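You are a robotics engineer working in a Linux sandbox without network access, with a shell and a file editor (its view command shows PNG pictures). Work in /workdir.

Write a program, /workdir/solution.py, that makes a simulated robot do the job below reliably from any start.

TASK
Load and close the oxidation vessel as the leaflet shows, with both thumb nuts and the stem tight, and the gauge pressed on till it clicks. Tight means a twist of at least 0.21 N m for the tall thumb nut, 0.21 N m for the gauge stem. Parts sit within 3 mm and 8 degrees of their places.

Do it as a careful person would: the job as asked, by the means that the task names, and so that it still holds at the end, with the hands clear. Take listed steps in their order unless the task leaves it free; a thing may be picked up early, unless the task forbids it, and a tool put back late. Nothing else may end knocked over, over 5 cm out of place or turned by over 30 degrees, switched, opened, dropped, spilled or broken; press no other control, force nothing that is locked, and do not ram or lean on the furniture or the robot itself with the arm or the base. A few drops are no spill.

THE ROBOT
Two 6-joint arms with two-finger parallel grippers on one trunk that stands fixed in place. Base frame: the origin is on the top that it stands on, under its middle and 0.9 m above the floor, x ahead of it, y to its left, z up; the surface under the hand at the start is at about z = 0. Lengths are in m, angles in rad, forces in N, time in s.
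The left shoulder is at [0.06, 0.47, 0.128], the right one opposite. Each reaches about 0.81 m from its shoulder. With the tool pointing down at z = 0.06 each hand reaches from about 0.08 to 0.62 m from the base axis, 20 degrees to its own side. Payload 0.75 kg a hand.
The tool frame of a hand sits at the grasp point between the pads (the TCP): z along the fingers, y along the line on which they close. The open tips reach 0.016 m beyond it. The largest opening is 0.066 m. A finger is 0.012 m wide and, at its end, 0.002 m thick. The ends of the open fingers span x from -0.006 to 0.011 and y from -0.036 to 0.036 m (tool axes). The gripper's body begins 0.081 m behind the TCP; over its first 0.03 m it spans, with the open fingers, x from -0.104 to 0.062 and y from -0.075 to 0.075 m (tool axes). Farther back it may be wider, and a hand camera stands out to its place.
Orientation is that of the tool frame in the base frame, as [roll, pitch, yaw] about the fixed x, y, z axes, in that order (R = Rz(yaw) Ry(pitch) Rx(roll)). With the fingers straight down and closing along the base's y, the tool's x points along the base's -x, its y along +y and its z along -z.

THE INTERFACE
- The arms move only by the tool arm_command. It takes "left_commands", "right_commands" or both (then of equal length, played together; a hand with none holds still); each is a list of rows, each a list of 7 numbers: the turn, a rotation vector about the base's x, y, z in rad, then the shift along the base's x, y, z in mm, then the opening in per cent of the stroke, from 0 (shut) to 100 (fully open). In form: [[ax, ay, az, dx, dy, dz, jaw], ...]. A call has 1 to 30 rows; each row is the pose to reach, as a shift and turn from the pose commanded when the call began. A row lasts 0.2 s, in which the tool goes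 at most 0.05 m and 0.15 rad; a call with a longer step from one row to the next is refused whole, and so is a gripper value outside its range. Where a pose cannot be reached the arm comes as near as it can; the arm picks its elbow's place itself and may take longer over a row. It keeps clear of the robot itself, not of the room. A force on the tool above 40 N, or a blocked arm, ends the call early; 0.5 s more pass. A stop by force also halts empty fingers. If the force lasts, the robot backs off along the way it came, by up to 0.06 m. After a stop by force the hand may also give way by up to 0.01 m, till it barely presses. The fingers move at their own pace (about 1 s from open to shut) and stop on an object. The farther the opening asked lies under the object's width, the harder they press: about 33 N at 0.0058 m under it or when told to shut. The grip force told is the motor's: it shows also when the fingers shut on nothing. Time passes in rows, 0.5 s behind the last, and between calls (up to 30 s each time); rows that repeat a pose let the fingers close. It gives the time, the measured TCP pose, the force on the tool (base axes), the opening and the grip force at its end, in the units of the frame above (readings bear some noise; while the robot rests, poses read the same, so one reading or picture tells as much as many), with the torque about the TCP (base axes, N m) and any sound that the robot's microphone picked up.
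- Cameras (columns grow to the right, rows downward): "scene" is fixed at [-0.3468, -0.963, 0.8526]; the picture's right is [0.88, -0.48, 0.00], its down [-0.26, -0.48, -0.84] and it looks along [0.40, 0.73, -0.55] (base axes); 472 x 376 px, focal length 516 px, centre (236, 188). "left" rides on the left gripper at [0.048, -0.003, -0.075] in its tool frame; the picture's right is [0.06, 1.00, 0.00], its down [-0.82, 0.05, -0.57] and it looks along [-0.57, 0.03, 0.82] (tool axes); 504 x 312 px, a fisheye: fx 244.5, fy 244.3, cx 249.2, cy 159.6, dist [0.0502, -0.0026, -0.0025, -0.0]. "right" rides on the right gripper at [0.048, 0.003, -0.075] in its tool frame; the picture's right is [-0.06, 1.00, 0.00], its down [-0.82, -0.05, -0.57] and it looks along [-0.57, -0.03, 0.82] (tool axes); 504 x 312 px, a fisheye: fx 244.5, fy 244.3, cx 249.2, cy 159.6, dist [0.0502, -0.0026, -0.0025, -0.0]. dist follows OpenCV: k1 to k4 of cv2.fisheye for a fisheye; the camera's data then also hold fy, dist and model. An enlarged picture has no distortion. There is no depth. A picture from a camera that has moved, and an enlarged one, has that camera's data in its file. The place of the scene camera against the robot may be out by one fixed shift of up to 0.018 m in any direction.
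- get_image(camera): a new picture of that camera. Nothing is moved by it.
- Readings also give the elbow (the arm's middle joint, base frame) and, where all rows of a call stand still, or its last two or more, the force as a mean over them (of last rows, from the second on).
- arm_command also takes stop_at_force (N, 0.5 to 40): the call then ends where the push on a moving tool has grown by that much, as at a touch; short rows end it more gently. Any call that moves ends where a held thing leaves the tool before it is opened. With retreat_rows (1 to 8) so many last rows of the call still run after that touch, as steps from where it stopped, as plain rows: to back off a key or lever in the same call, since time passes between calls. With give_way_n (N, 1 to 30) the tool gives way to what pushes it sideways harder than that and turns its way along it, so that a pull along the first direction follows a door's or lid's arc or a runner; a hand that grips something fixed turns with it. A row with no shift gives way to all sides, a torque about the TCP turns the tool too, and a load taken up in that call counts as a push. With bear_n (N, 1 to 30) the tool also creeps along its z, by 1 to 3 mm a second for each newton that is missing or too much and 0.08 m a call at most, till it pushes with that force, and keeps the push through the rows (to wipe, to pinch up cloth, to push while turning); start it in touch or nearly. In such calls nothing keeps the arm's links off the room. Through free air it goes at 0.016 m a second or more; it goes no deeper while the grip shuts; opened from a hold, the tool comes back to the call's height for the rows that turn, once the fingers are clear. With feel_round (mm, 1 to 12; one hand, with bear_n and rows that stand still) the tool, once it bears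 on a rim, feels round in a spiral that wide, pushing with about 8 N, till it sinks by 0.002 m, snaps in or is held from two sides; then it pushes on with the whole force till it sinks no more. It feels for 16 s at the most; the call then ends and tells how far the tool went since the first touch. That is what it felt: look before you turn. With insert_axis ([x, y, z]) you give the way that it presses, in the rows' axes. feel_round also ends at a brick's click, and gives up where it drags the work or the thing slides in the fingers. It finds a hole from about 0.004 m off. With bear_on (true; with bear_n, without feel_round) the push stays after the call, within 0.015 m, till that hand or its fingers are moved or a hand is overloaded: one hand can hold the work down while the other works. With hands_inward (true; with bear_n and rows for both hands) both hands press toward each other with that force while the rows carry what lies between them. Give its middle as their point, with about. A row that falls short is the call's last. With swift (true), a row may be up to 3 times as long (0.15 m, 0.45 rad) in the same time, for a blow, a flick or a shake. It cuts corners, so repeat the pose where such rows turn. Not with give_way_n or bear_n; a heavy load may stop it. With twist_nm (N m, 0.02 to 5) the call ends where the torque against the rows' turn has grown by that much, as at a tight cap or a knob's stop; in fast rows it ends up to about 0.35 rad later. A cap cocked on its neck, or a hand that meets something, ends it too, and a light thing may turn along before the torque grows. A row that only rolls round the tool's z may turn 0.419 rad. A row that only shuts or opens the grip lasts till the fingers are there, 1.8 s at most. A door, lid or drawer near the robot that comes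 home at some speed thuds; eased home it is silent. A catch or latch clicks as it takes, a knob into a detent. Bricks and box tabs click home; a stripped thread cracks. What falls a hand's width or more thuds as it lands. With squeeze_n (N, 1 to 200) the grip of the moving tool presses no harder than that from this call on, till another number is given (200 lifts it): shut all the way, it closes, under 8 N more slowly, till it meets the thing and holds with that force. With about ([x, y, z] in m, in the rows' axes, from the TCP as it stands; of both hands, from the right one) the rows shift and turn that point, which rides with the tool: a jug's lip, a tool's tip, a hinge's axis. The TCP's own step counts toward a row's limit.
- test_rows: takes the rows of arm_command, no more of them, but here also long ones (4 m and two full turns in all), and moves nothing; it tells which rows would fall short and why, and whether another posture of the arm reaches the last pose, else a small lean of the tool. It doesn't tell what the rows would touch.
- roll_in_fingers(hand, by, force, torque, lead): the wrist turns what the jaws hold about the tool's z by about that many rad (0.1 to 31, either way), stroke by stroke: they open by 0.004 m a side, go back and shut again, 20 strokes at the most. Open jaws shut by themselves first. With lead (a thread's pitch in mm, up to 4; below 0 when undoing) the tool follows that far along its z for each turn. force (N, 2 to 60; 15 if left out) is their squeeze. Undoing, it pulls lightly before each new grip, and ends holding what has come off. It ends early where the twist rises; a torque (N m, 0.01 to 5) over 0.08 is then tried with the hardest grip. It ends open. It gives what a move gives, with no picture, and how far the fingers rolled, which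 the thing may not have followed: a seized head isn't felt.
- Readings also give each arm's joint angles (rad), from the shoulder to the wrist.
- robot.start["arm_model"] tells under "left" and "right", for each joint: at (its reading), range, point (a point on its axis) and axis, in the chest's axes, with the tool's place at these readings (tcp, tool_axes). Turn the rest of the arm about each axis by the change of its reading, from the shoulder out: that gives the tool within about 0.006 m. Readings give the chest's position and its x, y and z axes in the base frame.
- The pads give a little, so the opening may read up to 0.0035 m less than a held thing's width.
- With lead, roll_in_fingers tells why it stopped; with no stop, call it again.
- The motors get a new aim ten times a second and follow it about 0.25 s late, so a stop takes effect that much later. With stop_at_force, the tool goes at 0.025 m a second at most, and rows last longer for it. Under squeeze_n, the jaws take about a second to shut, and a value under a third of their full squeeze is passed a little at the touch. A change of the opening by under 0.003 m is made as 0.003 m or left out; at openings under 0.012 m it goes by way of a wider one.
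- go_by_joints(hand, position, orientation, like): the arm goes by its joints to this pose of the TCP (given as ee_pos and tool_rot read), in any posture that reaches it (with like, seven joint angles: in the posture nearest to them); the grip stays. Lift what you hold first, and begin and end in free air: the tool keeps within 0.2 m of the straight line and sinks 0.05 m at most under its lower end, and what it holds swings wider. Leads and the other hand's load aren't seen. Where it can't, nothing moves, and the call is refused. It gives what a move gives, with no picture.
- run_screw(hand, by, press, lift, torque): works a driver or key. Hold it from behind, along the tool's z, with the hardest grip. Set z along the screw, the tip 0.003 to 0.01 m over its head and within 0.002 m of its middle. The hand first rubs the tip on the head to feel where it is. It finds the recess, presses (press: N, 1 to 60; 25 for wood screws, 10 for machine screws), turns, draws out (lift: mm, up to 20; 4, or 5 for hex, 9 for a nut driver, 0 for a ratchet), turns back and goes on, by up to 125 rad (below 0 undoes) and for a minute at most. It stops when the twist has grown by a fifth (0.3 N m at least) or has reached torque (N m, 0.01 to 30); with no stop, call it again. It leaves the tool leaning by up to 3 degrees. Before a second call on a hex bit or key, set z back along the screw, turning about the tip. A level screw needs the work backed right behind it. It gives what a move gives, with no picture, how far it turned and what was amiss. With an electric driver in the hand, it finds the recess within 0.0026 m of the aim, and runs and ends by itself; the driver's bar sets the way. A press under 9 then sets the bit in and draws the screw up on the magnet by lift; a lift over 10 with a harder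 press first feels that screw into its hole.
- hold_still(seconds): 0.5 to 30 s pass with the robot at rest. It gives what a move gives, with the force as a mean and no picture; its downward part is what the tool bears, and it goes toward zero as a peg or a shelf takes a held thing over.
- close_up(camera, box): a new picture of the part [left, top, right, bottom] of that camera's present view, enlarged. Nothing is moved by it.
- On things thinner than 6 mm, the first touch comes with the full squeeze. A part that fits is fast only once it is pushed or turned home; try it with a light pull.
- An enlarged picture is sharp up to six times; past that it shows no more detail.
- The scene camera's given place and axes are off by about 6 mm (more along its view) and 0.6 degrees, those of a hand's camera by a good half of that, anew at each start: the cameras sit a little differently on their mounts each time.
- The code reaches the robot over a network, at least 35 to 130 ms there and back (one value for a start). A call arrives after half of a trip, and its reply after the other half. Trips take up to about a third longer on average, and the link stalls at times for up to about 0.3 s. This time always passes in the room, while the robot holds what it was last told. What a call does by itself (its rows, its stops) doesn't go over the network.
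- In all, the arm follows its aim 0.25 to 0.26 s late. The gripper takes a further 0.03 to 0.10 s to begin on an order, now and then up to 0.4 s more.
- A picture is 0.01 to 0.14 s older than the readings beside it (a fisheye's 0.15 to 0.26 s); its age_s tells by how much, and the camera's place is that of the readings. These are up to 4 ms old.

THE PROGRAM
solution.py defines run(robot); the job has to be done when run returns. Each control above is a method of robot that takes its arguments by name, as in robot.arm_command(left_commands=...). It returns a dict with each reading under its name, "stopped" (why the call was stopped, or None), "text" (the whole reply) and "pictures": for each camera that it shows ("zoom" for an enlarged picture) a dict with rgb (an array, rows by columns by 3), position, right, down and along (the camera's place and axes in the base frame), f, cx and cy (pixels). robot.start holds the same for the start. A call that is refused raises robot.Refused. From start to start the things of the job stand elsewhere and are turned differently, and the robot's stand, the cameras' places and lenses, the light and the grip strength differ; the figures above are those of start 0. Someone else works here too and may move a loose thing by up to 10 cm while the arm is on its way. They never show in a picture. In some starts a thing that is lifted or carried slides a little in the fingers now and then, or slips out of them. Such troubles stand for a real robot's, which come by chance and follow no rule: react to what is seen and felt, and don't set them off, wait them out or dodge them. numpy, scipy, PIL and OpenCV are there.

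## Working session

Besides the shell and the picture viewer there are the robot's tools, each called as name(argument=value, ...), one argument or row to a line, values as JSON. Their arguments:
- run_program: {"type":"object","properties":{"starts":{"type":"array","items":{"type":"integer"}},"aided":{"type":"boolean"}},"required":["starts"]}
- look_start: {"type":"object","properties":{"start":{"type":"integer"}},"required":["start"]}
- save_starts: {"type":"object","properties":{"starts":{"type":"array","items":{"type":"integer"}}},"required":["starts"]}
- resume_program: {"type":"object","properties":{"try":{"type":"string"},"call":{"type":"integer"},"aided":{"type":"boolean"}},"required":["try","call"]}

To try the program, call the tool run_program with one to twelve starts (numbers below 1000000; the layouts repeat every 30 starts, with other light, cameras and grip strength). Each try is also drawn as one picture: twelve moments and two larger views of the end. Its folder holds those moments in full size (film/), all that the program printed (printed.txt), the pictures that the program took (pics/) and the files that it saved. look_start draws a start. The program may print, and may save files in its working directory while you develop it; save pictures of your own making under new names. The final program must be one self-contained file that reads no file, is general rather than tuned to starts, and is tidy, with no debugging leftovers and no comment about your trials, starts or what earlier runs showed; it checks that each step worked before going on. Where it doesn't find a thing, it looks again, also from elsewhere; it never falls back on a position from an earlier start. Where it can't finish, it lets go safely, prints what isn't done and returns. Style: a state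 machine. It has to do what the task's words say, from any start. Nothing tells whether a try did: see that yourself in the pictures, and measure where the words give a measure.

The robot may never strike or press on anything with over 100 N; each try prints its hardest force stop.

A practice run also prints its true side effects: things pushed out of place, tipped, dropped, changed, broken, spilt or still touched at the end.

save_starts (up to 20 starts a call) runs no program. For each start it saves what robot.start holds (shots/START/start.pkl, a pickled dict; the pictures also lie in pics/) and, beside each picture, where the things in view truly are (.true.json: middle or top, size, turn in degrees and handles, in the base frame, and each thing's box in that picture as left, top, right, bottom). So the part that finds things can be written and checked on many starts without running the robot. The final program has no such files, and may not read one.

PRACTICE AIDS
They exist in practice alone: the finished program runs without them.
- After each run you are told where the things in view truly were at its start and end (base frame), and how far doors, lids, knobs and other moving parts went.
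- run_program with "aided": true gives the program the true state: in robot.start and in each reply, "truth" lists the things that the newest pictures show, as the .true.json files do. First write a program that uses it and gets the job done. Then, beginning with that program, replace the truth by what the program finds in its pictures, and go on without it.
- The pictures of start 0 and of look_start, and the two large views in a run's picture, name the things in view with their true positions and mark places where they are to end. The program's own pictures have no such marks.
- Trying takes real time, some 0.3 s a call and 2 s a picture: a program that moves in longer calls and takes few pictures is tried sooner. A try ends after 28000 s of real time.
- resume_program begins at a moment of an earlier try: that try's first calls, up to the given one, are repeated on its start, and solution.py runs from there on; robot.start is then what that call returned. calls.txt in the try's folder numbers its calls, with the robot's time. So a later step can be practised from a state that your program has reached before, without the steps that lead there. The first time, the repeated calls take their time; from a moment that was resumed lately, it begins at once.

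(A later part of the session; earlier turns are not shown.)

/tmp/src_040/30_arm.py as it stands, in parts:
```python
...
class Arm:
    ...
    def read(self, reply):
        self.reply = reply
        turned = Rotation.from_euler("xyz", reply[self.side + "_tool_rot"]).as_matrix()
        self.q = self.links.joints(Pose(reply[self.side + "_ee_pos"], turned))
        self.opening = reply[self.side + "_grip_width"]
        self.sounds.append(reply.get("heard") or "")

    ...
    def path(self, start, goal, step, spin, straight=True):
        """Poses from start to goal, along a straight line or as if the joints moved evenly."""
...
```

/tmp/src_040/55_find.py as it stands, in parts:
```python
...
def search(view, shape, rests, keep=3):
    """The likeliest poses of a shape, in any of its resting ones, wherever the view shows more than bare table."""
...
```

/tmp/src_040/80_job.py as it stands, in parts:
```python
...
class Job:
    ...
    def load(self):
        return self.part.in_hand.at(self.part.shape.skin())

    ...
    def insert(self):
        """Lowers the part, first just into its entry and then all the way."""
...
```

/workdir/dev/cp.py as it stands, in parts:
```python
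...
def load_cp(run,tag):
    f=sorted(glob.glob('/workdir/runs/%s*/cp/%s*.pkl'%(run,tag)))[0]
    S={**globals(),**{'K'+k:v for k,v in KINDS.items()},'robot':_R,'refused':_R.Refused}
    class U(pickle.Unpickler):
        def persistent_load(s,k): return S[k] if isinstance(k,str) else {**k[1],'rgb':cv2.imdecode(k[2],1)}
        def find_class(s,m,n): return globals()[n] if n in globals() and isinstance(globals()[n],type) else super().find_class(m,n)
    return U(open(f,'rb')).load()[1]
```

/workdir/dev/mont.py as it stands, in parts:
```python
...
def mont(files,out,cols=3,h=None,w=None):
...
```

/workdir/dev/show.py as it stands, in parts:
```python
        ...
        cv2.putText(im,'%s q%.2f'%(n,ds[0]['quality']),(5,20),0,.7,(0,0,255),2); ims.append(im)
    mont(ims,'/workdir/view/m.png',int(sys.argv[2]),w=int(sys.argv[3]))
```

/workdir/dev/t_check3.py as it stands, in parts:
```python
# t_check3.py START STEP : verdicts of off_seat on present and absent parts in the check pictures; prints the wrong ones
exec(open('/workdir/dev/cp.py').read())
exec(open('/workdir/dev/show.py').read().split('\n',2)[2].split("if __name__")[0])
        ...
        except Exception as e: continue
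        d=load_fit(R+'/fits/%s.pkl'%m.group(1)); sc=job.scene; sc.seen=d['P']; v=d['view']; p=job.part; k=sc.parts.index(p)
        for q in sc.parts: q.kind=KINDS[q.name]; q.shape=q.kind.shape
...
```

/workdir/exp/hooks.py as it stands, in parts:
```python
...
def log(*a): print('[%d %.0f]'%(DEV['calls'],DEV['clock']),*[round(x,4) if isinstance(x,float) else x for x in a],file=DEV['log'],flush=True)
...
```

run_program(
  starts=[90,91,92,93,94,95,96,97,98,99,100,101],
  aided=true,
)

```text
start 90: the program ran to its end; ended at 1722 s after 902 calls; force stops 0; side effects: none; picture: runs/040_start90/film.png
truly, at the start (base frame, m): glass liner middle [0.368, -0.113, 0.042], turned 10.0 degrees; copper coil middle [0.3, 0.113, 0.037], turned -103.0 degrees; white liner cover middle [0.444, 0.242, 0.009], turned -85.0 degrees; hold-down spring middle [0.162, 0.303, 0.008], turned -74.0 degrees; black seal ring middle [0.081, 0.216, 0.018], turned -89.0 degrees; steel vessel head middle [0.276, -0.347, 0.025], turned 48.0 degrees; steel washer middle [0.082, 0.146, 0.017], turned -89.0 degrees; steel washer middle [0.083, 0.096, 0.017], turned -89.0 degrees; copper gasket middle [0.108, -0.165, 0.017], turned -81.0 degrees; tall thumb nut middle [0.08, -0.042, 0.016], turned 87.0 degrees; tall thumb nut middle [0.328, -0.041, 0.012], turned -37.0 degrees; gauge stem middle [0.327, -0.196, 0.012], turned -126.0 degrees; pressure gauge middle [0.215, -0.136, 0.02], turned 123.0 degrees; leaflet middle [0.55, -0.171, 0.133], turned -99.0 degrees; rib board middle [0.082, 0.156, 0.008], turned -89.0 degrees; peg board middle [0.106, -0.153, 0.011], turned -81.0 degrees
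truly, at the end (base frame, m): glass liner middle [0.24, -0.031, 0.062], turned 10.0 degrees; copper coil middle [0.241, -0.03, 0.061], turned 42.0 degrees; white liner cover middle [0.241, -0.031, 0.11], turned -23.0 degrees; hold-down spring middle [0.241, -0.03, 0.118], turned -148.0 degrees; black seal ring middle [0.24, -0.031, 0.09], turned 90.0 degrees; steel vessel head middle [0.24, -0.031, 0.117], turned -90.0 degrees; steel washer middle [0.24, -0.091, 0.101], turned -146.0 degrees; steel washer middle [0.24, 0.033, 0.101], turned 142.0 degrees; tall thumb nut middle [0.24, -0.092, 0.122], turned -164.0 degrees; tall thumb nut middle [0.24, 0.032, 0.122], turned -15.0 degrees; gauge stem middle [0.24, -0.031, 0.164], turned 144.0 degrees; pressure gauge middle [0.24, -0.031, 0.203], turned -86.0 degrees; steel ball pot middle [0.257, -0.652, 0.016], turned -78.0 degrees; black ball cup middle [0.15, -0.65, 0.006], turned -90.0 degrees; bronze thrust disc middle [0.15, -0.75, 0.005], turned -90.0 degrees
lift: the coil is not seen in the hand
align: the coil is not in the hand
check: the coil is not on its seat
carry: the left arm was stopped: stopped in row 7 (left hand): the held thing left the tool; the commanded pose is now the measured one
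reach: the fingers do not get round the stem
insert: the gauge does not go in
insert: the gauge does not go in
The vessel is loaded and closed.

start 91: the program ran to its end; ended at 1402 s after 733 calls; force stops 0; side effects: none; picture: runs/040_start91/film.png
truly, at the start (base frame, m): glass liner middle [0.298, -0.161, 0.042], turned 103.0 degrees; copper coil middle [0.305, 0.19, 0.037], turned -3.0 degrees; white liner cover middle [0.315, 0.086, 0.009], turned 5.0 degrees; hold-down spring middle [0.377, 0.071, 0.008], turned -152.0 degrees; black seal ring middle [0.147, 0.203, 0.018], turned -85.0 degrees; steel vessel head middle [0.272, -0.282, 0.025], turned 10.0 degrees; steel washer middle [0.154, 0.133, 0.017], turned -85.0 degrees; steel washer middle [0.158, 0.083, 0.017], turned -85.0 degrees; copper gasket middle [0.091, -0.261, 0.017], turned -80.0 degrees; tall thumb nut middle [0.11, -0.075, 0.012], turned 42.0 degrees; tall thumb nut middle [0.047, -0.217, 0.017], turned -103.0 degrees; gauge stem middle [0.386, 0.001, 0.012], turned 81.0 degrees; pressure gauge middle [0.139, -0.16, 0.02], turned 156.0 degrees; rib board middle [0.153, 0.143, 0.008], turned -85.0 degrees; leaflet middle [0.551, -0.076, 0.133], turned -81.0 degrees; peg board middle [0.088, -0.249, 0.011], turned -80.0 degrees
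truly, at the end (base frame, m): glass liner middle [0.24, -0.029, 0.062], turned 103.0 degrees; copper coil middle [0.24, -0.03, 0.061], turned -33.0 degrees; white liner cover middle [0.24, -0.03, 0.11], turned -22.0 degrees; hold-down spring middle [0.241, -0.03, 0.118], turned -178.0 degrees; black seal ring middle [0.241, -0.029, 0.09], turned 82.0 degrees; steel vessel head middle [0.24, -0.029, 0.117], turned -90.0 degrees; steel washer middle [0.24, -0.091, 0.101], turned 5.0 degrees; steel washer middle [0.24, 0.031, 0.101], turned -157.0 degrees; tall thumb nut middle [0.24, 0.032, 0.122], turned 166.0 degrees; tall thumb nut middle [0.24, -0.092, 0.122], turned -59.0 degrees; gauge stem middle [0.24, -0.029, 0.164], turned -180.0 degrees; pressure gauge middle [0.24, -0.029, 0.203], turned -2.0 degrees; steel ball pot middle [0.257, -0.652, 0.016], turned -78.0 degrees; black ball cup middle [0.15, -0.65, 0.006], turned -90.0 degrees; peg board middle [0.088, -0.249, 0.011], turned -80.0 degrees
carry: the right arm was stopped: stopped in row 5 (right hand): the held thing left the tool; the commanded pose is now the measured one
insert: the washer does not go in
The vessel is loaded and closed.

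start 92: the program ran to its end; ended at 2004 s after 1019 calls; force stops 0; side effects: none; picture: runs/040_start92/film.png
truly, at the start (base frame, m): glass liner middle [0.412, -0.048, 0.042], turned -168.0 degrees; copper coil middle [0.326, 0.097, 0.037], turned 89.0 degrees; white liner cover middle [0.127, 0.353, 0.009], turned -130.0 degrees; hold-down spring middle [0.124, 0.134, 0.008], turned -5.0 degrees; black seal ring middle [0.306, 0.312, 0.018], turned -84.0 degrees; steel vessel head middle [0.344, -0.184, 0.025], turned -117.0 degrees; steel washer middle [0.314, 0.243, 0.017], turned -84.0 degrees; steel washer middle [0.319, 0.193, 0.017], turned -84.0 degrees; copper gasket middle [0.214, -0.199, 0.017], turned -82.0 degrees; tall thumb nut middle [0.121, -0.168, 0.012], turned -29.0 degrees; tall thumb nut middle [0.236, -0.065, 0.012], turned 78.0 degrees; gauge stem middle [0.06, -0.101, 0.012], turned 139.0 degrees; pressure gauge middle [0.166, -0.354, 0.02], turned 93.0 degrees; peg board middle [0.213, -0.187, 0.011], turned -82.0 degrees; leaflet middle [0.569, -0.134, 0.133], turned -87.0 degrees; rib board middle [0.312, 0.253, 0.008], turned -84.0 degrees
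truly, at the end (base frame, m): copper coil middle [0.291, 0.02, 0.061], turned 161.0 degrees; white liner cover middle [0.29, 0.02, 0.11], turned 20.0 degrees; hold-down spring middle [0.29, 0.019, 0.118], turned 134.0 degrees; black seal ring middle [0.291, 0.019, 0.09], turned 91.0 degrees; steel vessel head middle [0.29, 0.019, 0.117], turned -91.0 degrees; steel washer middle [0.29, 0.082, 0.101], turned -174.0 degrees; steel washer middle [0.29, -0.043, 0.101], turned -1.0 degrees; copper gasket middle [0.29, 0.02, 0.133], turned -174.0 degrees; tall thumb nut middle [0.29, 0.082, 0.122], turned -152.0 degrees; tall thumb nut middle [0.29, -0.042, 0.122], turned 6.0 degrees; gauge stem middle [0.29, 0.019, 0.164], turned -47.0 degrees; pressure gauge middle [0.29, 0.019, 0.203], turned -116.0 degrees; steel ball pot middle [0.307, -0.602, 0.016], turned -78.0 degrees; black ball cup middle [0.2, -0.6, 0.006], turned -90.0 degrees; rib board middle [0.312, 0.254, 0.008], turned -84.0 degrees; bronze thrust disc middle [0.2, -0.7, 0.005], turned -90.0 degrees
reach: the coil is not where it was
check: the ring is not home
check: the ring is not home
check: the ring is not home
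check: the ring is not home
check: the ring is not home
check: the ring is not home
check: the ring is not home
check: the ring is not home
insert: the head does not go in
insert: the head does not go in
insert: the head does not go in
tighten: the stem is not in the hand
The vessel is loaded and closed.

start 93: the program ran to its end; ended at 1366 s after 717 calls; force stops 0; side effects: none; picture: runs/040_start93/film.png
truly, at the start (base frame, m): glass liner middle [0.413, 0.06, 0.042], turned 66.0 degrees; copper coil middle [0.4, 0.187, 0.037], turned -177.0 degrees; white liner cover middle [0.325, 0.331, 0.009], turned -154.0 degrees; hold-down spring middle [0.531, 0.032, 0.008], turned -159.0 degrees; black seal ring middle [0.17, 0.19, 0.018], turned -76.0 degrees; steel vessel head middle [0.417, -0.286, 0.025], turned 1.0 degrees; steel washer middle [0.188, 0.122, 0.017], turned -76.0 degrees; steel washer middle [0.2, 0.073, 0.017], turned -76.0 degrees; copper gasket middle [0.204, -0.163, 0.017], turned -122.0 degrees; tall thumb nut middle [0.428, -0.204, 0.012], turned 27.0 degrees; tall thumb nut middle [0.461, -0.094, 0.014], turned -47.0 degrees; gauge stem middle [0.361, -0.167, 0.012], turned -104.0 degrees; pressure gauge middle [0.098, -0.218, 0.02], turned 24.0 degrees; peg board middle [0.21, -0.153, 0.011], turned -122.0 degrees; rib board middle [0.185, 0.131, 0.008], turned -76.0 degrees; leaflet middle [0.625, -0.236, 0.133], turned -93.0 degrees
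truly, at the end (base frame, m): glass liner middle [0.339, -0.03, 0.062], turned 93.0 degrees; copper coil middle [0.338, -0.031, 0.061], turned -87.0 degrees; white liner cover middle [0.34, -0.031, 0.11], turned -81.0 degrees; hold-down spring middle [0.339, -0.031, 0.118], turned -144.0 degrees; black seal ring middle [0.339, -0.03, 0.09], turned 121.0 degrees; steel vessel head middle [0.34, -0.031, 0.117], turned -90.0 degrees; steel washer middle [0.341, 0.032, 0.101], turned -167.0 degrees; steel washer middle [0.34, -0.092, 0.101], turned 178.0 degrees; copper gasket middle [0.34, -0.03, 0.133], turned -93.0 degrees; tall thumb nut middle [0.34, -0.092, 0.122], turned 159.0 degrees; tall thumb nut middle [0.34, 0.032, 0.122], turned -114.0 degrees; gauge stem middle [0.34, -0.031, 0.164], turned -160.0 degrees; pressure gauge middle [0.34, -0.031, 0.203], turned -100.0 degrees; steel ball pot middle [0.357, -0.652, 0.016], turned -78.0 degrees; black ball cup middle [0.25, -0.65, 0.006], turned -90.0 degrees; computer mouse middle [0.08, 0.628, 0.019], turned -95.0 degrees
insert: the washer does not go in
tighten: the stem is not in the hand
The vessel is loaded and closed.

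start 94: the program ran to its end; ended at 1363 s after 722 calls; force stops 0; side effects: none; picture: runs/040_start94/film.png
truly, at the start (base frame, m): glass liner middle [0.443, 0.157, 0.042], turned 153.0 degrees; copper coil middle [0.55, 0.284, 0.037], turned 124.0 degrees; white liner cover middle [0.388, -0.012, 0.009], turned 159.0 degrees; hold-down spring middle [0.171, 0.017, 0.008], turned -180.0 degrees; black seal ring middle [0.23, 0.248, 0.018], turned -77.0 degrees; steel vessel head middle [0.322, -0.268, 0.025], turned -73.0 degrees; steel washer middle [0.246, 0.18, 0.017], turned -77.0 degrees; steel washer middle [0.257, 0.131, 0.017], turned -77.0 degrees; copper gasket middle [0.137, -0.176, 0.017], turned -67.0 degrees; tall thumb nut middle [0.097, 0.147, 0.012], turned -173.0 degrees; tall thumb nut middle [0.221, -0.314, 0.014], turned -167.0 degrees; gauge stem middle [0.396, -0.092, 0.012], turned 53.0 degrees; pressure gauge middle [0.328, -0.105, 0.02], turned -115.0 degrees; rib board middle [0.244, 0.19, 0.008], turned -77.0 degrees; peg board middle [0.132, -0.164, 0.011], turned -67.0 degrees; leaflet middle [0.586, -0.169, 0.133], turned -79.0 degrees
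truly, at the end (base frame, m): glass liner middle [0.29, 0.02, 0.062], turned 124.0 degrees; copper coil middle [0.29, 0.02, 0.061], turned -28.0 degrees; white liner cover middle [0.29, 0.019, 0.11], turned 141.0 degrees; hold-down spring middle [0.29, 0.019, 0.118], turned 74.0 degrees; black seal ring middle [0.29, 0.02, 0.09], turned 97.0 degrees; steel vessel head middle [0.29, 0.019, 0.117], turned 90.0 degrees; steel washer middle [0.29, -0.042, 0.101], turned 13.0 degrees; steel washer middle [0.291, 0.081, 0.101], turned 166.0 degrees; copper gasket middle [0.29, 0.019, 0.133], turned -166.0 degrees; tall thumb nut middle [0.29, 0.082, 0.122], turned -133.0 degrees; tall thumb nut middle [0.29, -0.042, 0.122], turned -145.0 degrees; gauge stem middle [0.29, 0.019, 0.164], turned 168.0 degrees; pressure gauge middle [0.29, 0.019, 0.203], turned 127.0 degrees; steel ball pot middle [0.307, -0.602, 0.016], turned -78.0 degrees; black ball cup middle [0.2, -0.6, 0.006], turned -90.0 degrees; bronze thrust disc middle [0.2, -0.7, 0.005], turned -90.0 degrees
check: the ring is not home
insert: the gasket does not go in
The vessel is loaded and closed.

start 95: the program ran to its end; ended at 1386 s after 747 calls; force stops 0; side effects: none; picture: runs/040_start95/film.png
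truly, at the start (base frame, m): glass liner middle [0.375, 0.165, 0.042], turned -98.0 degrees; copper coil middle [0.443, 0.132, 0.037], turned 28.0 degrees; white liner cover middle [0.376, 0.305, 0.009], turned -95.0 degrees; hold-down spring middle [0.522, 0.279, 0.008], turned 121.0 degrees; black seal ring middle [0.174, 0.1, 0.018], turned -105.0 degrees; steel vessel head middle [0.433, -0.224, 0.025], turned 58.0 degrees; steel washer middle [0.156, 0.033, 0.017], turned -105.0 degrees; steel washer middle [0.143, -0.016, 0.017], turned -105.0 degrees; copper gasket middle [0.296, -0.233, 0.017], turned -94.0 degrees; tall thumb nut middle [0.408, 0.051, 0.012], turned -175.0 degrees; tall thumb nut middle [0.303, -0.372, 0.014], turned 160.0 degrees; gauge stem middle [0.268, -0.04, 0.012], turned 63.0 degrees; pressure gauge middle [0.145, -0.317, 0.02], turned 153.0 degrees; peg board middle [0.297, -0.222, 0.011], turned -94.0 degrees; rib board middle [0.159, 0.042, 0.008], turned -105.0 degrees; leaflet middle [0.646, -0.089, 0.133], turned -89.0 degrees
truly, at the end (base frame, m): glass liner middle [0.34, -0.029, 0.062], turned -2.0 degrees; copper coil middle [0.34, -0.03, 0.061], turned 76.0 degrees; white liner cover middle [0.341, -0.029, 0.11], turned -21.0 degrees; hold-down spring middle [0.34, -0.029, 0.118], turned 136.0 degrees; black seal ring middle [0.34, -0.028, 0.09], turned -136.0 degrees; steel vessel head middle [0.341, -0.03, 0.117], turned -90.0 degrees; steel washer middle [0.34, -0.092, 0.101], turned 1.0 degrees; steel washer middle [0.34, 0.033, 0.101], turned -19.0 degrees; copper gasket middle [0.341, -0.03, 0.133], turned -168.0 degrees; tall thumb nut middle [0.34, -0.092, 0.122], turned -73.0 degrees; tall thumb nut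 middle [0.34, 0.032, 0.122], turned 145.0 degrees; gauge stem middle [0.341, -0.03, 0.164], turned -37.0 degrees; pressure gauge middle [0.341, -0.03, 0.203], turned 34.0 degrees; steel ball pot middle [0.357, -0.652, 0.016], turned -78.0 degrees; black ball cup middle [0.25, -0.65, 0.006], turned -90.0 degrees; peg board middle [0.297, -0.222, 0.011], turned -94.0 degrees
check: the washer is not on its seat
The vessel is loaded and closed.

start 96: the program ran to its end; ended at 1400 s after 769 calls; force stops 0; side effects: none; picture: runs/040_start96/film.png
truly, at the start (base frame, m): glass liner middle [0.425, 0.021, 0.042], turned -149.0 degrees; copper coil middle [0.141, 0.324, 0.037], turned 58.0 degrees; white liner cover middle [0.349, 0.217, 0.009], turned -99.0 degrees; hold-down spring middle [0.315, 0.116, 0.008], turned -156.0 degrees; black seal ring middle [0.212, 0.173, 0.018], turned -117.0 degrees; steel vessel head middle [0.376, -0.211, 0.025], turned 12.0 degrees; steel washer middle [0.18, 0.111, 0.017], turned -117.0 degrees; steel washer middle [0.157, 0.066, 0.017], turned -117.0 degrees; copper gasket middle [0.245, -0.262, 0.017], turned -90.0 degrees; tall thumb nut middle [0.186, -0.262, 0.012], turned 35.0 degrees; tall thumb nut middle [0.424, -0.301, 0.014], turned 165.0 degrees; gauge stem middle [0.314, 0.065, 0.012], turned 133.0 degrees; pressure gauge middle [0.178, -0.35, 0.02], turned -175.0 degrees; peg board middle [0.245, -0.25, 0.011], turned -90.0 degrees; rib board middle [0.185, 0.12, 0.008], turned -117.0 degrees; leaflet middle [0.626, -0.21, 0.133], turned -93.0 degrees
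truly, at the end (base frame, m): glass liner middle [0.34, -0.029, 0.062], turned -160.0 degrees; copper coil middle [0.34, -0.03, 0.061], turned -62.0 degrees; white liner cover middle [0.34, -0.029, 0.11], turned -5.0 degrees; hold-down spring middle [0.339, -0.03, 0.118], turned -94.0 degrees; black seal ring middle [0.34, -0.029, 0.09], turned 112.0 degrees; steel vessel head middle [0.34, -0.03, 0.117], turned 90.0 degrees; steel washer middle [0.34, -0.092, 0.101], turned -145.0 degrees; steel washer middle [0.34, 0.032, 0.101], turned -16.0 degrees; copper gasket middle [0.34, -0.03, 0.133], turned -178.0 degrees; tall thumb nut middle [0.34, -0.092, 0.122], turned -140.0 degrees; tall thumb nut middle [0.34, 0.032, 0.122], turned 132.0 degrees; gauge stem middle [0.34, -0.03, 0.164], turned -102.0 degrees; pressure gauge middle [0.34, -0.03, 0.203], turned 76.0 degrees; steel ball pot middle [0.357, -0.652, 0.016], turned -78.0 degrees; black ball cup middle [0.25, -0.65, 0.006], turned -90.0 degrees; peg board middle [0.245, -0.25, 0.011], turned -90.0 degrees
check: the ring is not home
insert: the head does not go in
set_down: the left arm was stopped: stopped in row 5 (left hand): the held thing left the tool; the commanded pose is now the measured one
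The vessel is loaded and closed.

start 97: the program ran to its end; ended at 1627 s after 828 calls; force stops 0; side effects: none; picture: runs/040_start97/film.png
truly, at the start (base frame, m): glass liner middle [0.54, 0.223, 0.042], turned -28.0 degrees; copper coil middle [0.346, 0.366, 0.037], turned 0.0 degrees; white liner cover middle [0.367, 0.28, 0.009], turned -92.0 degrees; hold-down spring middle [0.339, 0.194, 0.008], turned 78.0 degrees; black seal ring middle [0.191, 0.32, 0.018], turned -71.0 degrees; steel vessel head middle [0.336, -0.196, 0.025], turned 101.0 degrees; steel washer middle [0.213, 0.254, 0.017], turned -71.0 degrees; steel washer middle [0.23, 0.207, 0.017], turned -71.0 degrees; copper gasket middle [0.136, -0.121, 0.017], turned -113.0 degrees; tall thumb nut middle [0.356, -0.042, 0.012], turned -143.0 degrees; tall thumb nut middle [0.229, 0.085, 0.014], turned 153.0 degrees; gauge stem middle [0.415, 0.091, 0.012], turned -91.0 degrees; pressure gauge middle [0.066, -0.222, 0.02], turned 68.0 degrees; peg board middle [0.141, -0.11, 0.011], turned -113.0 degrees; rib board middle [0.21, 0.264, 0.008], turned -71.0 degrees; leaflet middle [0.664, -0.066, 0.133], turned -92.0 degrees
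truly, at the end (base frame, m): copper coil middle [0.338, 0.07, 0.061], turned 91.0 degrees; white liner cover middle [0.339, 0.071, 0.11], turned -4.0 degrees; hold-down spring middle [0.339, 0.07, 0.118], turned 80.0 degrees; black seal ring middle [0.34, 0.07, 0.09], turned 93.0 degrees; steel vessel head middle [0.339, 0.07, 0.117], turned 90.0 degrees; steel washer middle [0.341, 0.008, 0.101], turned -12.0 degrees; steel washer middle [0.34, 0.132, 0.101], turned -161.0 degrees; tall thumb nut middle [0.34, 0.132, 0.122], turned 148.0 degrees; tall thumb nut middle [0.34, 0.008, 0.122], turned -175.0 degrees; gauge stem middle [0.339, 0.07, 0.164], turned 160.0 degrees; pressure gauge middle [0.339, 0.07, 0.203], turned 83.0 degrees; steel ball pot middle [0.357, -0.552, 0.016], turned -78.0 degrees; black ball cup middle [0.25, -0.55, 0.006], turned -90.0 degrees; bronze thrust disc middle [0.25, -0.65, 0.005], turned -90.0 degrees; rib board middle [0.21, 0.265, 0.008], turned -71.0 degrees; leaflet middle [0.599, -0.7, 0.133], turned -90.0 degrees
check: the ring is not home
insert: the gauge does not go in
The vessel is loaded and closed.

start 98: the program ran to its end; ended at 1453 s after 793 calls; force stops 0; side effects: none; picture: runs/040_start98/film.png
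truly, at the start (base frame, m): glass liner middle [0.266, 0.029, 0.042], turned -79.0 degrees; copper coil middle [0.489, 0.208, 0.037], turned 109.0 degrees; white liner cover middle [0.489, 0.09, 0.009], turned 90.0 degrees; hold-down spring middle [0.342, 0.22, 0.008], turned 24.0 degrees; black seal ring middle [0.169, 0.193, 0.018], turned -107.0 degrees; steel vessel head middle [0.414, -0.279, 0.025], turned -136.0 degrees; steel washer middle [0.148, 0.127, 0.017], turned -107.0 degrees; steel washer middle [0.133, 0.079, 0.017], turned -107.0 degrees; copper gasket middle [0.113, -0.151, 0.017], turned -76.0 degrees; tall thumb nut middle [0.377, 0.066, 0.012], turned -58.0 degrees; tall thumb nut middle [0.448, -0.082, 0.014], turned -25.0 degrees; gauge stem middle [0.382, -0.164, 0.012], turned 3.0 degrees; pressure gauge middle [0.283, -0.075, 0.02], turned 49.0 degrees; rib board middle [0.151, 0.136, 0.008], turned -107.0 degrees; peg board middle [0.11, -0.139, 0.011], turned -76.0 degrees; leaflet middle [0.646, -0.175, 0.133], turned -82.0 degrees
truly, at the end (base frame, m): glass liner middle [0.34, -0.03, 0.062], turned 11.0 degrees; copper coil middle [0.341, -0.03, 0.061], turned 151.0 degrees; white liner cover middle [0.34, -0.03, 0.11], turned 76.0 degrees; hold-down spring middle [0.34, -0.03, 0.118], turned 120.0 degrees; black seal ring middle [0.341, -0.03, 0.09], turned 125.0 degrees; steel vessel head middle [0.34, -0.031, 0.117], turned 90.0 degrees; steel washer middle [0.339, 0.032, 0.101], turned -6.0 degrees; steel washer middle [0.34, -0.092, 0.101], turned 12.0 degrees; copper gasket middle [0.34, -0.031, 0.133], turned 114.0 degrees; tall thumb nut middle [0.34, -0.092, 0.122], turned -144.0 degrees; tall thumb nut middle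 [0.34, 0.032, 0.122], turned -66.0 degrees; gauge stem middle [0.34, -0.031, 0.164], turned -162.0 degrees; pressure gauge middle [0.34, -0.031, 0.203], turned 79.0 degrees; steel ball pot middle [0.357, -0.652, 0.016], turned -78.0 degrees; black ball cup middle [0.25, -0.65, 0.006], turned -90.0 degrees; computer mouse middle [0.08, 0.628, 0.019], turned -95.0 degrees
insert: the washer does not go in
check: the washer is not on its seat
carry: the right arm was stopped: stopped in row 5 (right hand): the held thing left the tool; the commanded pose is now the measured one
The vessel is loaded and closed.

start 99: the program ran to its end; ended at 1397 s after 747 calls; force stops 0; side effects: none; picture: runs/040_start99/film.png
truly, at the start (base frame, m): glass liner middle [0.263, 0.346, 0.042], turned 19.0 degrees; copper coil middle [0.302, 0.046, 0.037], turned 82.0 degrees; white liner cover middle [-0.007, 0.195, 0.009], turned 18.0 degrees; hold-down spring middle [0.208, 0.107, 0.008], turned -95.0 degrees; black seal ring middle [0.127, 0.221, 0.018], turned -87.0 degrees; steel vessel head middle [0.256, -0.226, 0.025], turned 6.0 degrees; steel washer middle [0.131, 0.151, 0.017], turned -87.0 degrees; steel washer middle [0.134, 0.101, 0.017], turned -87.0 degrees; copper gasket middle [0.018, -0.19, 0.017], turned -107.0 degrees; tall thumb nut middle [0.251, -0.311, 0.012], turned 133.0 degrees; tall thumb nut middle [0.12, -0.213, 0.014], turned -89.0 degrees; gauge stem middle [0.281, -0.065, 0.012], turned 63.0 degrees; pressure gauge middle [0.203, -0.124, 0.02], turned -57.0 degrees; leaflet middle [0.51, 0.019, 0.133], turned -74.0 degrees; rib board middle [0.13, 0.162, 0.008], turned -87.0 degrees; peg board middle [0.021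, -0.178, 0.011], turned -107.0 degrees
truly, at the end (base frame, m): glass liner middle [0.189, 0.021, 0.062], turned 93.0 degrees; copper coil middle [0.189, 0.021, 0.061], turned 87.0 degrees; hold-down spring middle [0.189, 0.021, 0.118], turned -99.0 degrees; black seal ring middle [0.19, 0.021, 0.09], turned -86.0 degrees; steel vessel head middle [0.19, 0.021, 0.117], turned 90.0 degrees; steel washer middle [0.19, -0.041, 0.101], turned 166.0 degrees; steel washer middle [0.19, 0.083, 0.101], turned 162.0 degrees; tall thumb nut middle [0.19, 0.082, 0.122], turned 1.0 degrees; tall thumb nut middle [0.19, -0.042, 0.122], turned -163.0 degrees; gauge stem middle [0.19, 0.021, 0.164], turned -179.0 degrees; pressure gauge middle [0.19, 0.021, 0.203], turned -132.0 degrees; steel ball pot middle [0.207, -0.602, 0.016], turned -78.0 degrees; leaflet middle [0.449, -0.75, 0.133], turned -90.0 degrees; black ball cup middle [0.1, -0.6, 0.006], turned -90.0 degrees
insert: the washer does not go in
carry: the left arm was stopped: stopped in row 1 (left hand): the held thing left the tool; the commanded pose is now the measured one
The vessel is loaded and closed.

start 100: the program ran to its end; ended at 1584 s after 796 calls; force stops 0; side effects: none; picture: runs/040_start100/film.png
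truly, at the start (base frame, m): glass liner middle [0.554, 0.194, 0.042], turned 155.0 degrees; copper coil middle [0.388, 0.066, 0.037], turned 55.0 degrees; white liner cover middle [0.409, 0.316, 0.009], turned 168.0 degrees; hold-down spring middle [0.058, 0.124, 0.008], turned -92.0 degrees; black seal ring middle [0.244, 0.272, 0.018], turned -56.0 degrees; steel vessel head middle [0.426, -0.336, 0.025], turned 39.0 degrees; steel washer middle [0.282, 0.214, 0.017], turned -56.0 degrees; steel washer middle [0.31, 0.172, 0.017], turned -56.0 degrees; copper gasket middle [0.133, -0.142, 0.017], turned -73.0 degrees; tall thumb nut middle [0.455, -0.046, 0.012], turned -156.0 degrees; tall thumb nut middle [0.366, -0.126, 0.014], turned 91.0 degrees; gauge stem middle [0.438, -0.195, 0.012], turned 159.0 degrees; pressure gauge middle [0.268, -0.011, 0.02], turned -147.0 degrees; rib board middle [0.277, 0.222, 0.008], turned -56.0 degrees; peg board middle [0.129, -0.131, 0.011], turned -73.0 degrees; leaflet middle [0.646, -0.142, 0.133], turned -83.0 degrees
truly, at the end (base frame, m): glass liner middle [0.34, -0.03, 0.062], turned -159.0 degrees; copper coil middle [0.341, -0.028, 0.061], turned -2.0 degrees; white liner cover middle [0.341, -0.03, 0.11], turned 20.0 degrees; hold-down spring middle [0.341, -0.03, 0.118], turned 13.0 degrees; black seal ring middle [0.34, -0.029, 0.09], turned 106.0 degrees; steel vessel head middle [0.34, -0.029, 0.117], turned -91.0 degrees; steel washer middle [0.34, 0.031, 0.101], turned -13.0 degrees; steel washer middle [0.34, -0.091, 0.101], turned -163.0 degrees; copper gasket middle [0.34, -0.03, 0.133], turned -164.0 degrees; tall thumb nut middle [0.34, 0.032, 0.122], turned -120.0 degrees; tall thumb nut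 middle [0.34, -0.092, 0.122], turned -75.0 degrees; gauge stem middle [0.34, -0.029, 0.164], turned -158.0 degrees; pressure gauge middle [0.34, -0.03, 0.203], turned -117.0 degrees; steel ball pot middle [0.357, -0.652, 0.016], turned -78.0 degrees; black ball cup middle [0.25, -0.65, 0.006], turned -90.0 degrees; rib board middle [0.276, 0.224, 0.008], turned -56.0 degrees
reach: the liner is not where it was
lift: the coil is not in the hand
insert: the gasket does not go in
insert: the gasket does not go in
The vessel is loaded and closed.

start 101: the program ran to its end; ended at 1559 s after 813 calls; force stops 0; side effects: none; picture: runs/040_start101/film.png
truly, at the start (base frame, m): glass liner middle [0.491, 0.284, 0.042], turned -122.0 degrees; copper coil middle [0.468, 0.003, 0.037], turned 125.0 degrees; white liner cover middle [0.404, 0.076, 0.009], turned 74.0 degrees; hold-down spring middle [0.243, -0.003, 0.008], turned 61.0 degrees; black seal ring middle [0.153, 0.189, 0.018], turned -99.0 degrees; steel vessel head middle [0.407, -0.372, 0.025], turned -42.0 degrees; steel washer middle [0.142, 0.12, 0.017], turned -99.0 degrees; steel washer middle [0.134, 0.071, 0.017], turned -99.0 degrees; copper gasket middle [0.199, -0.236, 0.017], turned -70.0 degrees; tall thumb nut middle [0.37, -0.205, 0.012], turned 78.0 degrees; tall thumb nut middle [0.158, -0.13, 0.02], turned -170.0 degrees; gauge stem middle [0.273, -0.413, 0.012], turned -167.0 degrees; pressure gauge middle [0.391, -0.085, 0.02], turned -151.0 degrees; peg board middle [0.195, -0.225, 0.011], turned -70.0 degrees; rib board middle [0.144, 0.13, 0.008], turned -99.0 degrees; leaflet middle [0.66, -0.127, 0.133], turned -81.0 degrees
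truly, at the end (base frame, m): glass liner middle [0.34, -0.03, 0.062], turned 89.0 degrees; white liner cover middle [0.34, -0.03, 0.11], turned 90.0 degrees; hold-down spring middle [0.34, -0.029, 0.118], turned 140.0 degrees; black seal ring middle [0.339, -0.03, 0.09], turned 114.0 degrees; steel vessel head middle [0.34, -0.031, 0.117], turned 90.0 degrees; steel washer middle [0.34, 0.032, 0.101], turned -180.0 degrees; steel washer middle [0.341, -0.092, 0.101], turned 5.0 degrees; tall thumb nut middle [0.34, 0.032, 0.122], turned 57.0 degrees; tall thumb nut middle [0.34, -0.092, 0.122], turned 170.0 degrees; gauge stem middle [0.34, -0.031, 0.164], turned -73.0 degrees; pressure gauge middle [0.34, -0.031, 0.204], turned 100.0 degrees; steel ball pot middle [0.357, -0.652, 0.016], turned -78.0 degrees; black ball cup middle [0.25, -0.65, 0.006], turned -90.0 degrees; peg board middle [0.194, -0.226, 0.011], turned -70.0 degrees; bronze thrust disc middle [0.25, -0.75, 0.005], turned -90.0 degrees
lift: the coil is not in the hand
check: the ring is not home
insert: the gasket does not go in
The vessel is loaded and closed.
```

```bash
cd /workdir; grep -n "STATE insert ring" runs/040_start92/log.txt | head -1; W=150 dev/lg 040_start92 150 420 "approach|  f[0-9]+_|STATE (plan|recover|reach|press|check)" | awk '/insert ring/{f=1} f' | head -90
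```

```text
364:[247 515] STATE insert ring left
[247 515] STATE insert ring left
[249 516] lowered [-0.68 0.76 23.28] wanted 24.095 0.4624 [0.8, -0.9, 0.9]
[249 516] TRUTH insert ring [([0.29, 0.021, 0.114], 1, 0.111, 88.0)]
[249 516] STATE release ring left
[253 521] inspect ring 0.6159 True [0.59 -0.17 17.08] 24.2157
[253 521] inspect spring 0.3877 True [-0.85 0.01 -0.09] 0.741
[253 521] TROUBLE check the ring is not home [([0.29, 0.02, 0.105], 23, 0.087, 86.0)]
[253 521] PLAN 0.93 left (51, 3, 0) tilt 0 [-1.1 0.83 0.98 0.02 1.4 -1.62] None
[259 536] grasp miss [-0.25 -0.97 31.21] 0.0295
[261 538] grasp depth [0.24 0.73 4.04]
[263 540] grasp depth [-0.34 1.2 2.84]
[265 542] grasp depth [0.13 0.95 1.82]
[265 542] TRUTH reach ring [([0.289, 0.022, 0.103], 29, 0.082, 84.0)]
[266 545] PRESS 5 [1.2, 0.0, 3.7] [287.96 20.17 108.88] [([0.289, 0.022, 0.104], 29, 0.082, 84.0)]
[269 548] inspect ring 0.6232 True [2.23 0.86 13.85] 28.4254
[269 548] inspect spring 0.5051 True [0.47 0.31 1.66] 0.8469
[269 548] TROUBLE check the ring is not home [([0.289, 0.023, 0.104], 29, 0.082, 85.0)]
[269 548] PLAN 0.93 left (51, 3, 0) tilt 0 [-1.12 0.83 0.98 0.02 1.41 1.49] None
[275 562] grasp miss [-0.27 -0.48 31.59] 0.0295
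[277 565] grasp depth [0.41 -0.76 2.56]
[279 566] grasp depth [0.61 -0.93 1.87]
[281 568] grasp depth [0.74 -1.17 1.81]
[281 568] TRUTH reach ring [([0.288, 0.023, 0.104], 30, 0.082, 84.0)]
[282 572] PRESS 5 [-0.6, 1.9, 4.1] [281.37 17.82 108.6 ] [([0.288, 0.023, 0.104], 30, 0.082, 84.0)]
[285 574] inspect ring 0.6527 True [0.73 0.63 13.15] 28.0452
[285 574] inspect spring 0.5078 True [-0.17 0.15 -0.28] 0.7561
[285 574] TROUBLE check the ring is not home [([0.288, 0.023, 0.104], 29, 0.082, 84.0)]
[286 581] PLAN 0.60 right (51, 3, 0) tilt 0 [1.14 0.7 0.75 0.03 1.46 -2.49] None
[292 595] grasp miss [-0.33 -1.02 30.91] 0.0295
[294 597] grasp depth [-0.4 -1.1 0.6]
[294 597] TRUTH reach ring [([0.288, 0.023, 0.104], 29, 0.082, 84.0)]
[295 601] PRESS 5 [1.8, 4.0, 5.9] [282.79 18.03 108.1 ] [([0.288, 0.024, 0.104], 30, 0.082, 83.0)]
[298 603] inspect ring 0.7139 True [1. 1.84 11.55] 28.5051
[298 603] inspect spring 0.5361 True [0.1 1.19 -1.14] 0.2801
[298 603] TROUBLE check the ring is not home [([0.288, 0.022, 0.104], 29, 0.082, 84.0)]
[298 603] PLAN 0.54 right (51, 3, 0) tilt 0 [1.13 0.67 0.7 0.03 1.48 0.65] None
[304 618] grasp miss [-0.12 0.04 27.47] 0.0295
[306 620] grasp depth [0.72 0.53 1.12]
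[306 620] TRUTH reach ring [([0.288, 0.022, 0.104], 29, 0.082, 84.0)]
[307 623] PRESS 5 [2.2, 4.5, 7.6] [286.59 21.79 107.31] [([0.288, 0.023, 0.104], 30, 0.082, 83.0)]
[310 626] inspect ring 0.6685 True [0.9 0.28 12.58] 28.6741
[310 626] inspect spring 0.431 True [-0.04 0.11 -1.32] 0.3867
[310 626] TROUBLE check the ring is not home [([0.288, 0.022, 0.104], 29, 0.082, 84.0)]
[311 632] PLAN 0.43 left (51, 3, 0) tilt 0 [-1.1 0.83 0.98 0.02 1.4 -1.63] None
[316 643] grasp miss [0.2 -0.07 30.48] 0.0295
[318 645] grasp depth [-0.49 0.25 1.97]
[320 647] grasp depth [-0.58 0.45 1.76]
[322 648] grasp depth [-0.52 0.51 1.7 ]
[322 648] TRUTH reach ring [([0.288, 0.022, 0.104], 30, 0.082, 84.0)]
[323 652] PRESS 5 [2.2, -1.7, 8.1] [287.16 20.07 108.79] [([0.288, 0.022, 0.104], 30, 0.082, 84.0)]
[326 655] inspect ring 0.6718 True [0.86 0.38 13.65] 28.1632
[326 655] inspect spring 0.4048 True [-0.79 -0.22 -0.75] 0.4792
[326 655] TROUBLE check the ring is not home [([0.288, 0.022, 0.104], 29, 0.082, 84.0)]
[326 655] PLAN 0.46 left (51, 3, 0) tilt 0 [-1.12 0.83 0.98 0.02 1.41 1.48] None
[332 670] grasp miss [-0.73 -0.12 31.9 ] 0.0295
[334 672] grasp depth [0.58 -0.72 1.08]
[334 672] TRUTH reach ring [([0.288, 0.022, 0.104], 30, 0.082, 84.0)]
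[335 676] PRESS 5 [-0.3, 0.5, 8.9] [281.38 16.82 108.59] [([0.288, 0.022, 0.104], 30, 0.082, 84.0)]
[338 678] inspect ring 0.6345 True [0.73 0.7 12.98] 28.918
[338 678] inspect spring 0.5256 True [-0.83 -0.2 -0.25] 1.0589
[338 678] TROUBLE check the ring is not home [([0.288, 0.022, 0.104], 30, 0.082, 84.0)]
[339 684] PLAN 0.30 right (51, 3, 0) tilt 0 [1.14 0.7 0.75 0.03 1.46 -2.49] None
[345 698] grasp miss [-1.09 -0.56 29.12] 0.0295
[347 700] grasp depth [-1.45 -0.45 6.45]
[349 702] grasp depth [-2.24 -0.28 1.7 ]
[351 703] grasp depth [-1.82 -0.01 0.16]
[351 703] TRUTH reach ring [([0.288, 0.023, 0.104], 30, 0.082, 83.0)]
[352 707] PRESS 5 [2.2, 4.8, 7.2] [283.29 19.65 107.39] [([0.288, 0.023, 0.104], 30, 0.082, 83.0)]
[355 710] inspect ring 0.6761 True [1. 1.68 10.86] 28.8659
[355 710] inspect spring 0.4682 True [-0.55 0.28 -1.79] 0.6656
[355 710] TROUBLE check the ring is not home [([0.288, 0.022, 0.104], 29, 0.082, 84.0)]
[355 710] PLAN 0.27 right (51, 3, 0) tilt 0 [1.13 0.67 0.7 0.03 1.48 0.63] None
[362 727] grasp miss [-0.08 -2.25 25.04] 0.0295
[364 730] grasp miss [-0.2 0.02 29.73] 0.0295
[366 732] grasp depth [1.6 0.53 0.45]
[366 732] TRUTH reach ring [([0.291, 0.019, 0.09], 0, 0.088, 91.0)]
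[367 736] PRESS 5 [0.0, 2.8, 6.0] [287.78 20.19 107.3 ] [([0.291, 0.019, 0.09], 0, 0.088, 91.0)]
[370 738] inspect ring 0.8403 True [-0.83 -1.53 -2.09] 0.64
[370 738] inspect spring 0.4773 True [0.18 -0.29 -0.2 ] 0.6472
[370 738] TRUTH check ring [([0.291, 0.019, 0.09], 0, 0.088, 91.0)]
[370 738] PLAN 0.63 right (56, 26, 10) tilt 0 [0.78 1.08 1.66 0.04 0.93 1.29] None
[377 755] grasp miss [-0.47 -0.26 40.29] 0.0408
[379 757] grasp depth [-0.11 0.21 0.94]
[379 757] TRUTH reach head [([0.344, -0.184, 0.025], 0, 0.0, -117.0)]
[379 757] STATE lift head right
[380 759] closed 0.0558 33.1
[382 760] held 0.0558 [3.25 0.19 5.73] [-0.18 0.1 -0.11]
[382 760] STATE carry head right
[384 772] STATE align head right
[385 772] miss [-0.12 -5.82 -14.5 ] [1.93 -0.83 -0.73]
```

```bash
cd /workdir; export OMP_NUM_THREADS=1 OPENBLAS_NUM_THREADS=1; cat > dev/pics.py <<'E'
# pics.py RUN cols width calls... : montage of the program's zoom pictures
import sys,glob,cv2
sys.path.insert(0,'/workdir/dev'); from mont import mont
R=sorted(glob.glob('/workdir/runs/%s*'%sys.argv[1]))[-1]; ims=[]
for n in sys.argv[4:]:
    im=cv2.imread(R+'/pics/%03d_zoom.png'%int(n)); cv2.putText(im,n,(5,25),0,.9,(0,0,255),2); ims.append(im)
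mont(ims,'/workdir/view/m.png',int(sys.argv[2]),w=int(sys.argv[3]))
E
python3 dev/pics.py 040_start92 4 400 253 259 261 269 277 294 306 351
```

```text
[ WARN:0@0.009] global loadsave.cpp:275 findDecoder imread_('/workdir/runs/040_start92/pics/253_zoom.png'): can't open/read file: check file path/integrity
[ WARN:0@0.009] global loadsave.cpp:275 findDecoder imread_('/workdir/runs/040_start92/pics/259_zoom.png'): can't open/read file: check file path/integrity
[ WARN:0@0.025] global loadsave.cpp:275 findDecoder imread_('/workdir/runs/040_start92/pics/277_zoom.png'): can't open/read file: check file path/integrity
[ WARN:0@0.025] global loadsave.cpp:275 findDecoder imread_('/workdir/runs/040_start92/pics/294_zoom.png'): can't open/read file: check file path/integrity
[ WARN:0@0.025] global loadsave.cpp:275 findDecoder imread_('/workdir/runs/040_start92/pics/306_zoom.png'): can't open/read file: check file path/integrity
Traceback (most recent call last):
  File "/workdir/dev/pics.py", line 7, in <module>
    mont(ims,'/workdir/view/m.png',int(sys.argv[2]),w=int(sys.argv[3]))
    ~~~~^^^^^^^^^^^^^^^^^^^^^^^^^^^^^^^^^^^^^^^^^^^^^^^^^^^^^^^^^^^^^^^
  File "/workdir/dev/mont.py", line 4, in mont
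    if w: ims=[cv2.resize(i,(w,int(i.shape[0]*w/i.shape[1])),interpolation=cv2.INTER_AREA) for i in ims]
                                   ^^^^^^^
AttributeError: 'NoneType' object has no attribute 'shape'
```

View /workdir/view/m.png

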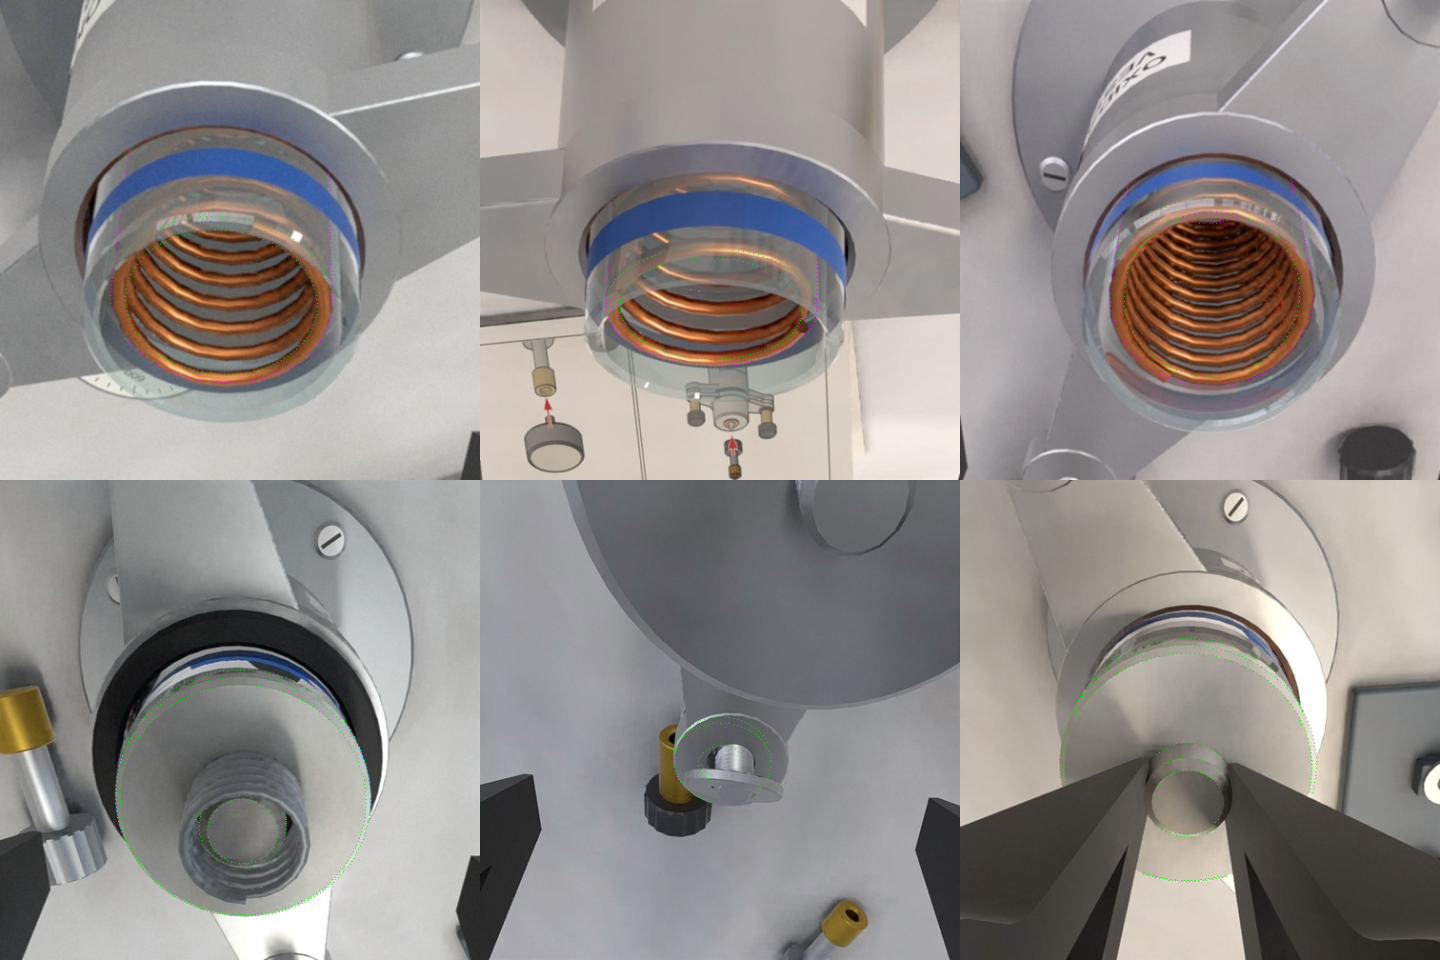

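```bash
cd /workdir; export OMP_NUM_THREADS=1 OPENBLAS_NUM_THREADS=1; cat > dev/pics.py <<'E'
# pics.py RUN cols width calls... : montage of the program's zoom pictures (from the saved fits)
import sys,glob,cv2,re,pickle
sys.path.insert(0,'/workdir/dev'); from mont import mont
R=sorted(glob.glob('/workdir/runs/%s*'%sys.argv[1]))[-1]; ims=[]; L=open(R+'/log.txt').read()
for n in sys.argv[4:]:
    m=re.search(r'\[%s \d+\] +(f\d+_\w+)'%n,L)
    im=cv2.imdecode(pickle.load(open(R+'/fits/%s.pkl'%m[1],'rb'))['png'],1)[:,:,::-1].copy(); cv2.putText(im,n,(5,25),0,.9,(0,0,255),2); ims.append(im)
mont(ims,'/workdir/view/m.png',int(sys.argv[2]),w=int(sys.argv[3]))
E
python3 dev/pics.py 040_start92 4 400 253 259 261 269 277 294 306 351
```

```text
(no output)
```

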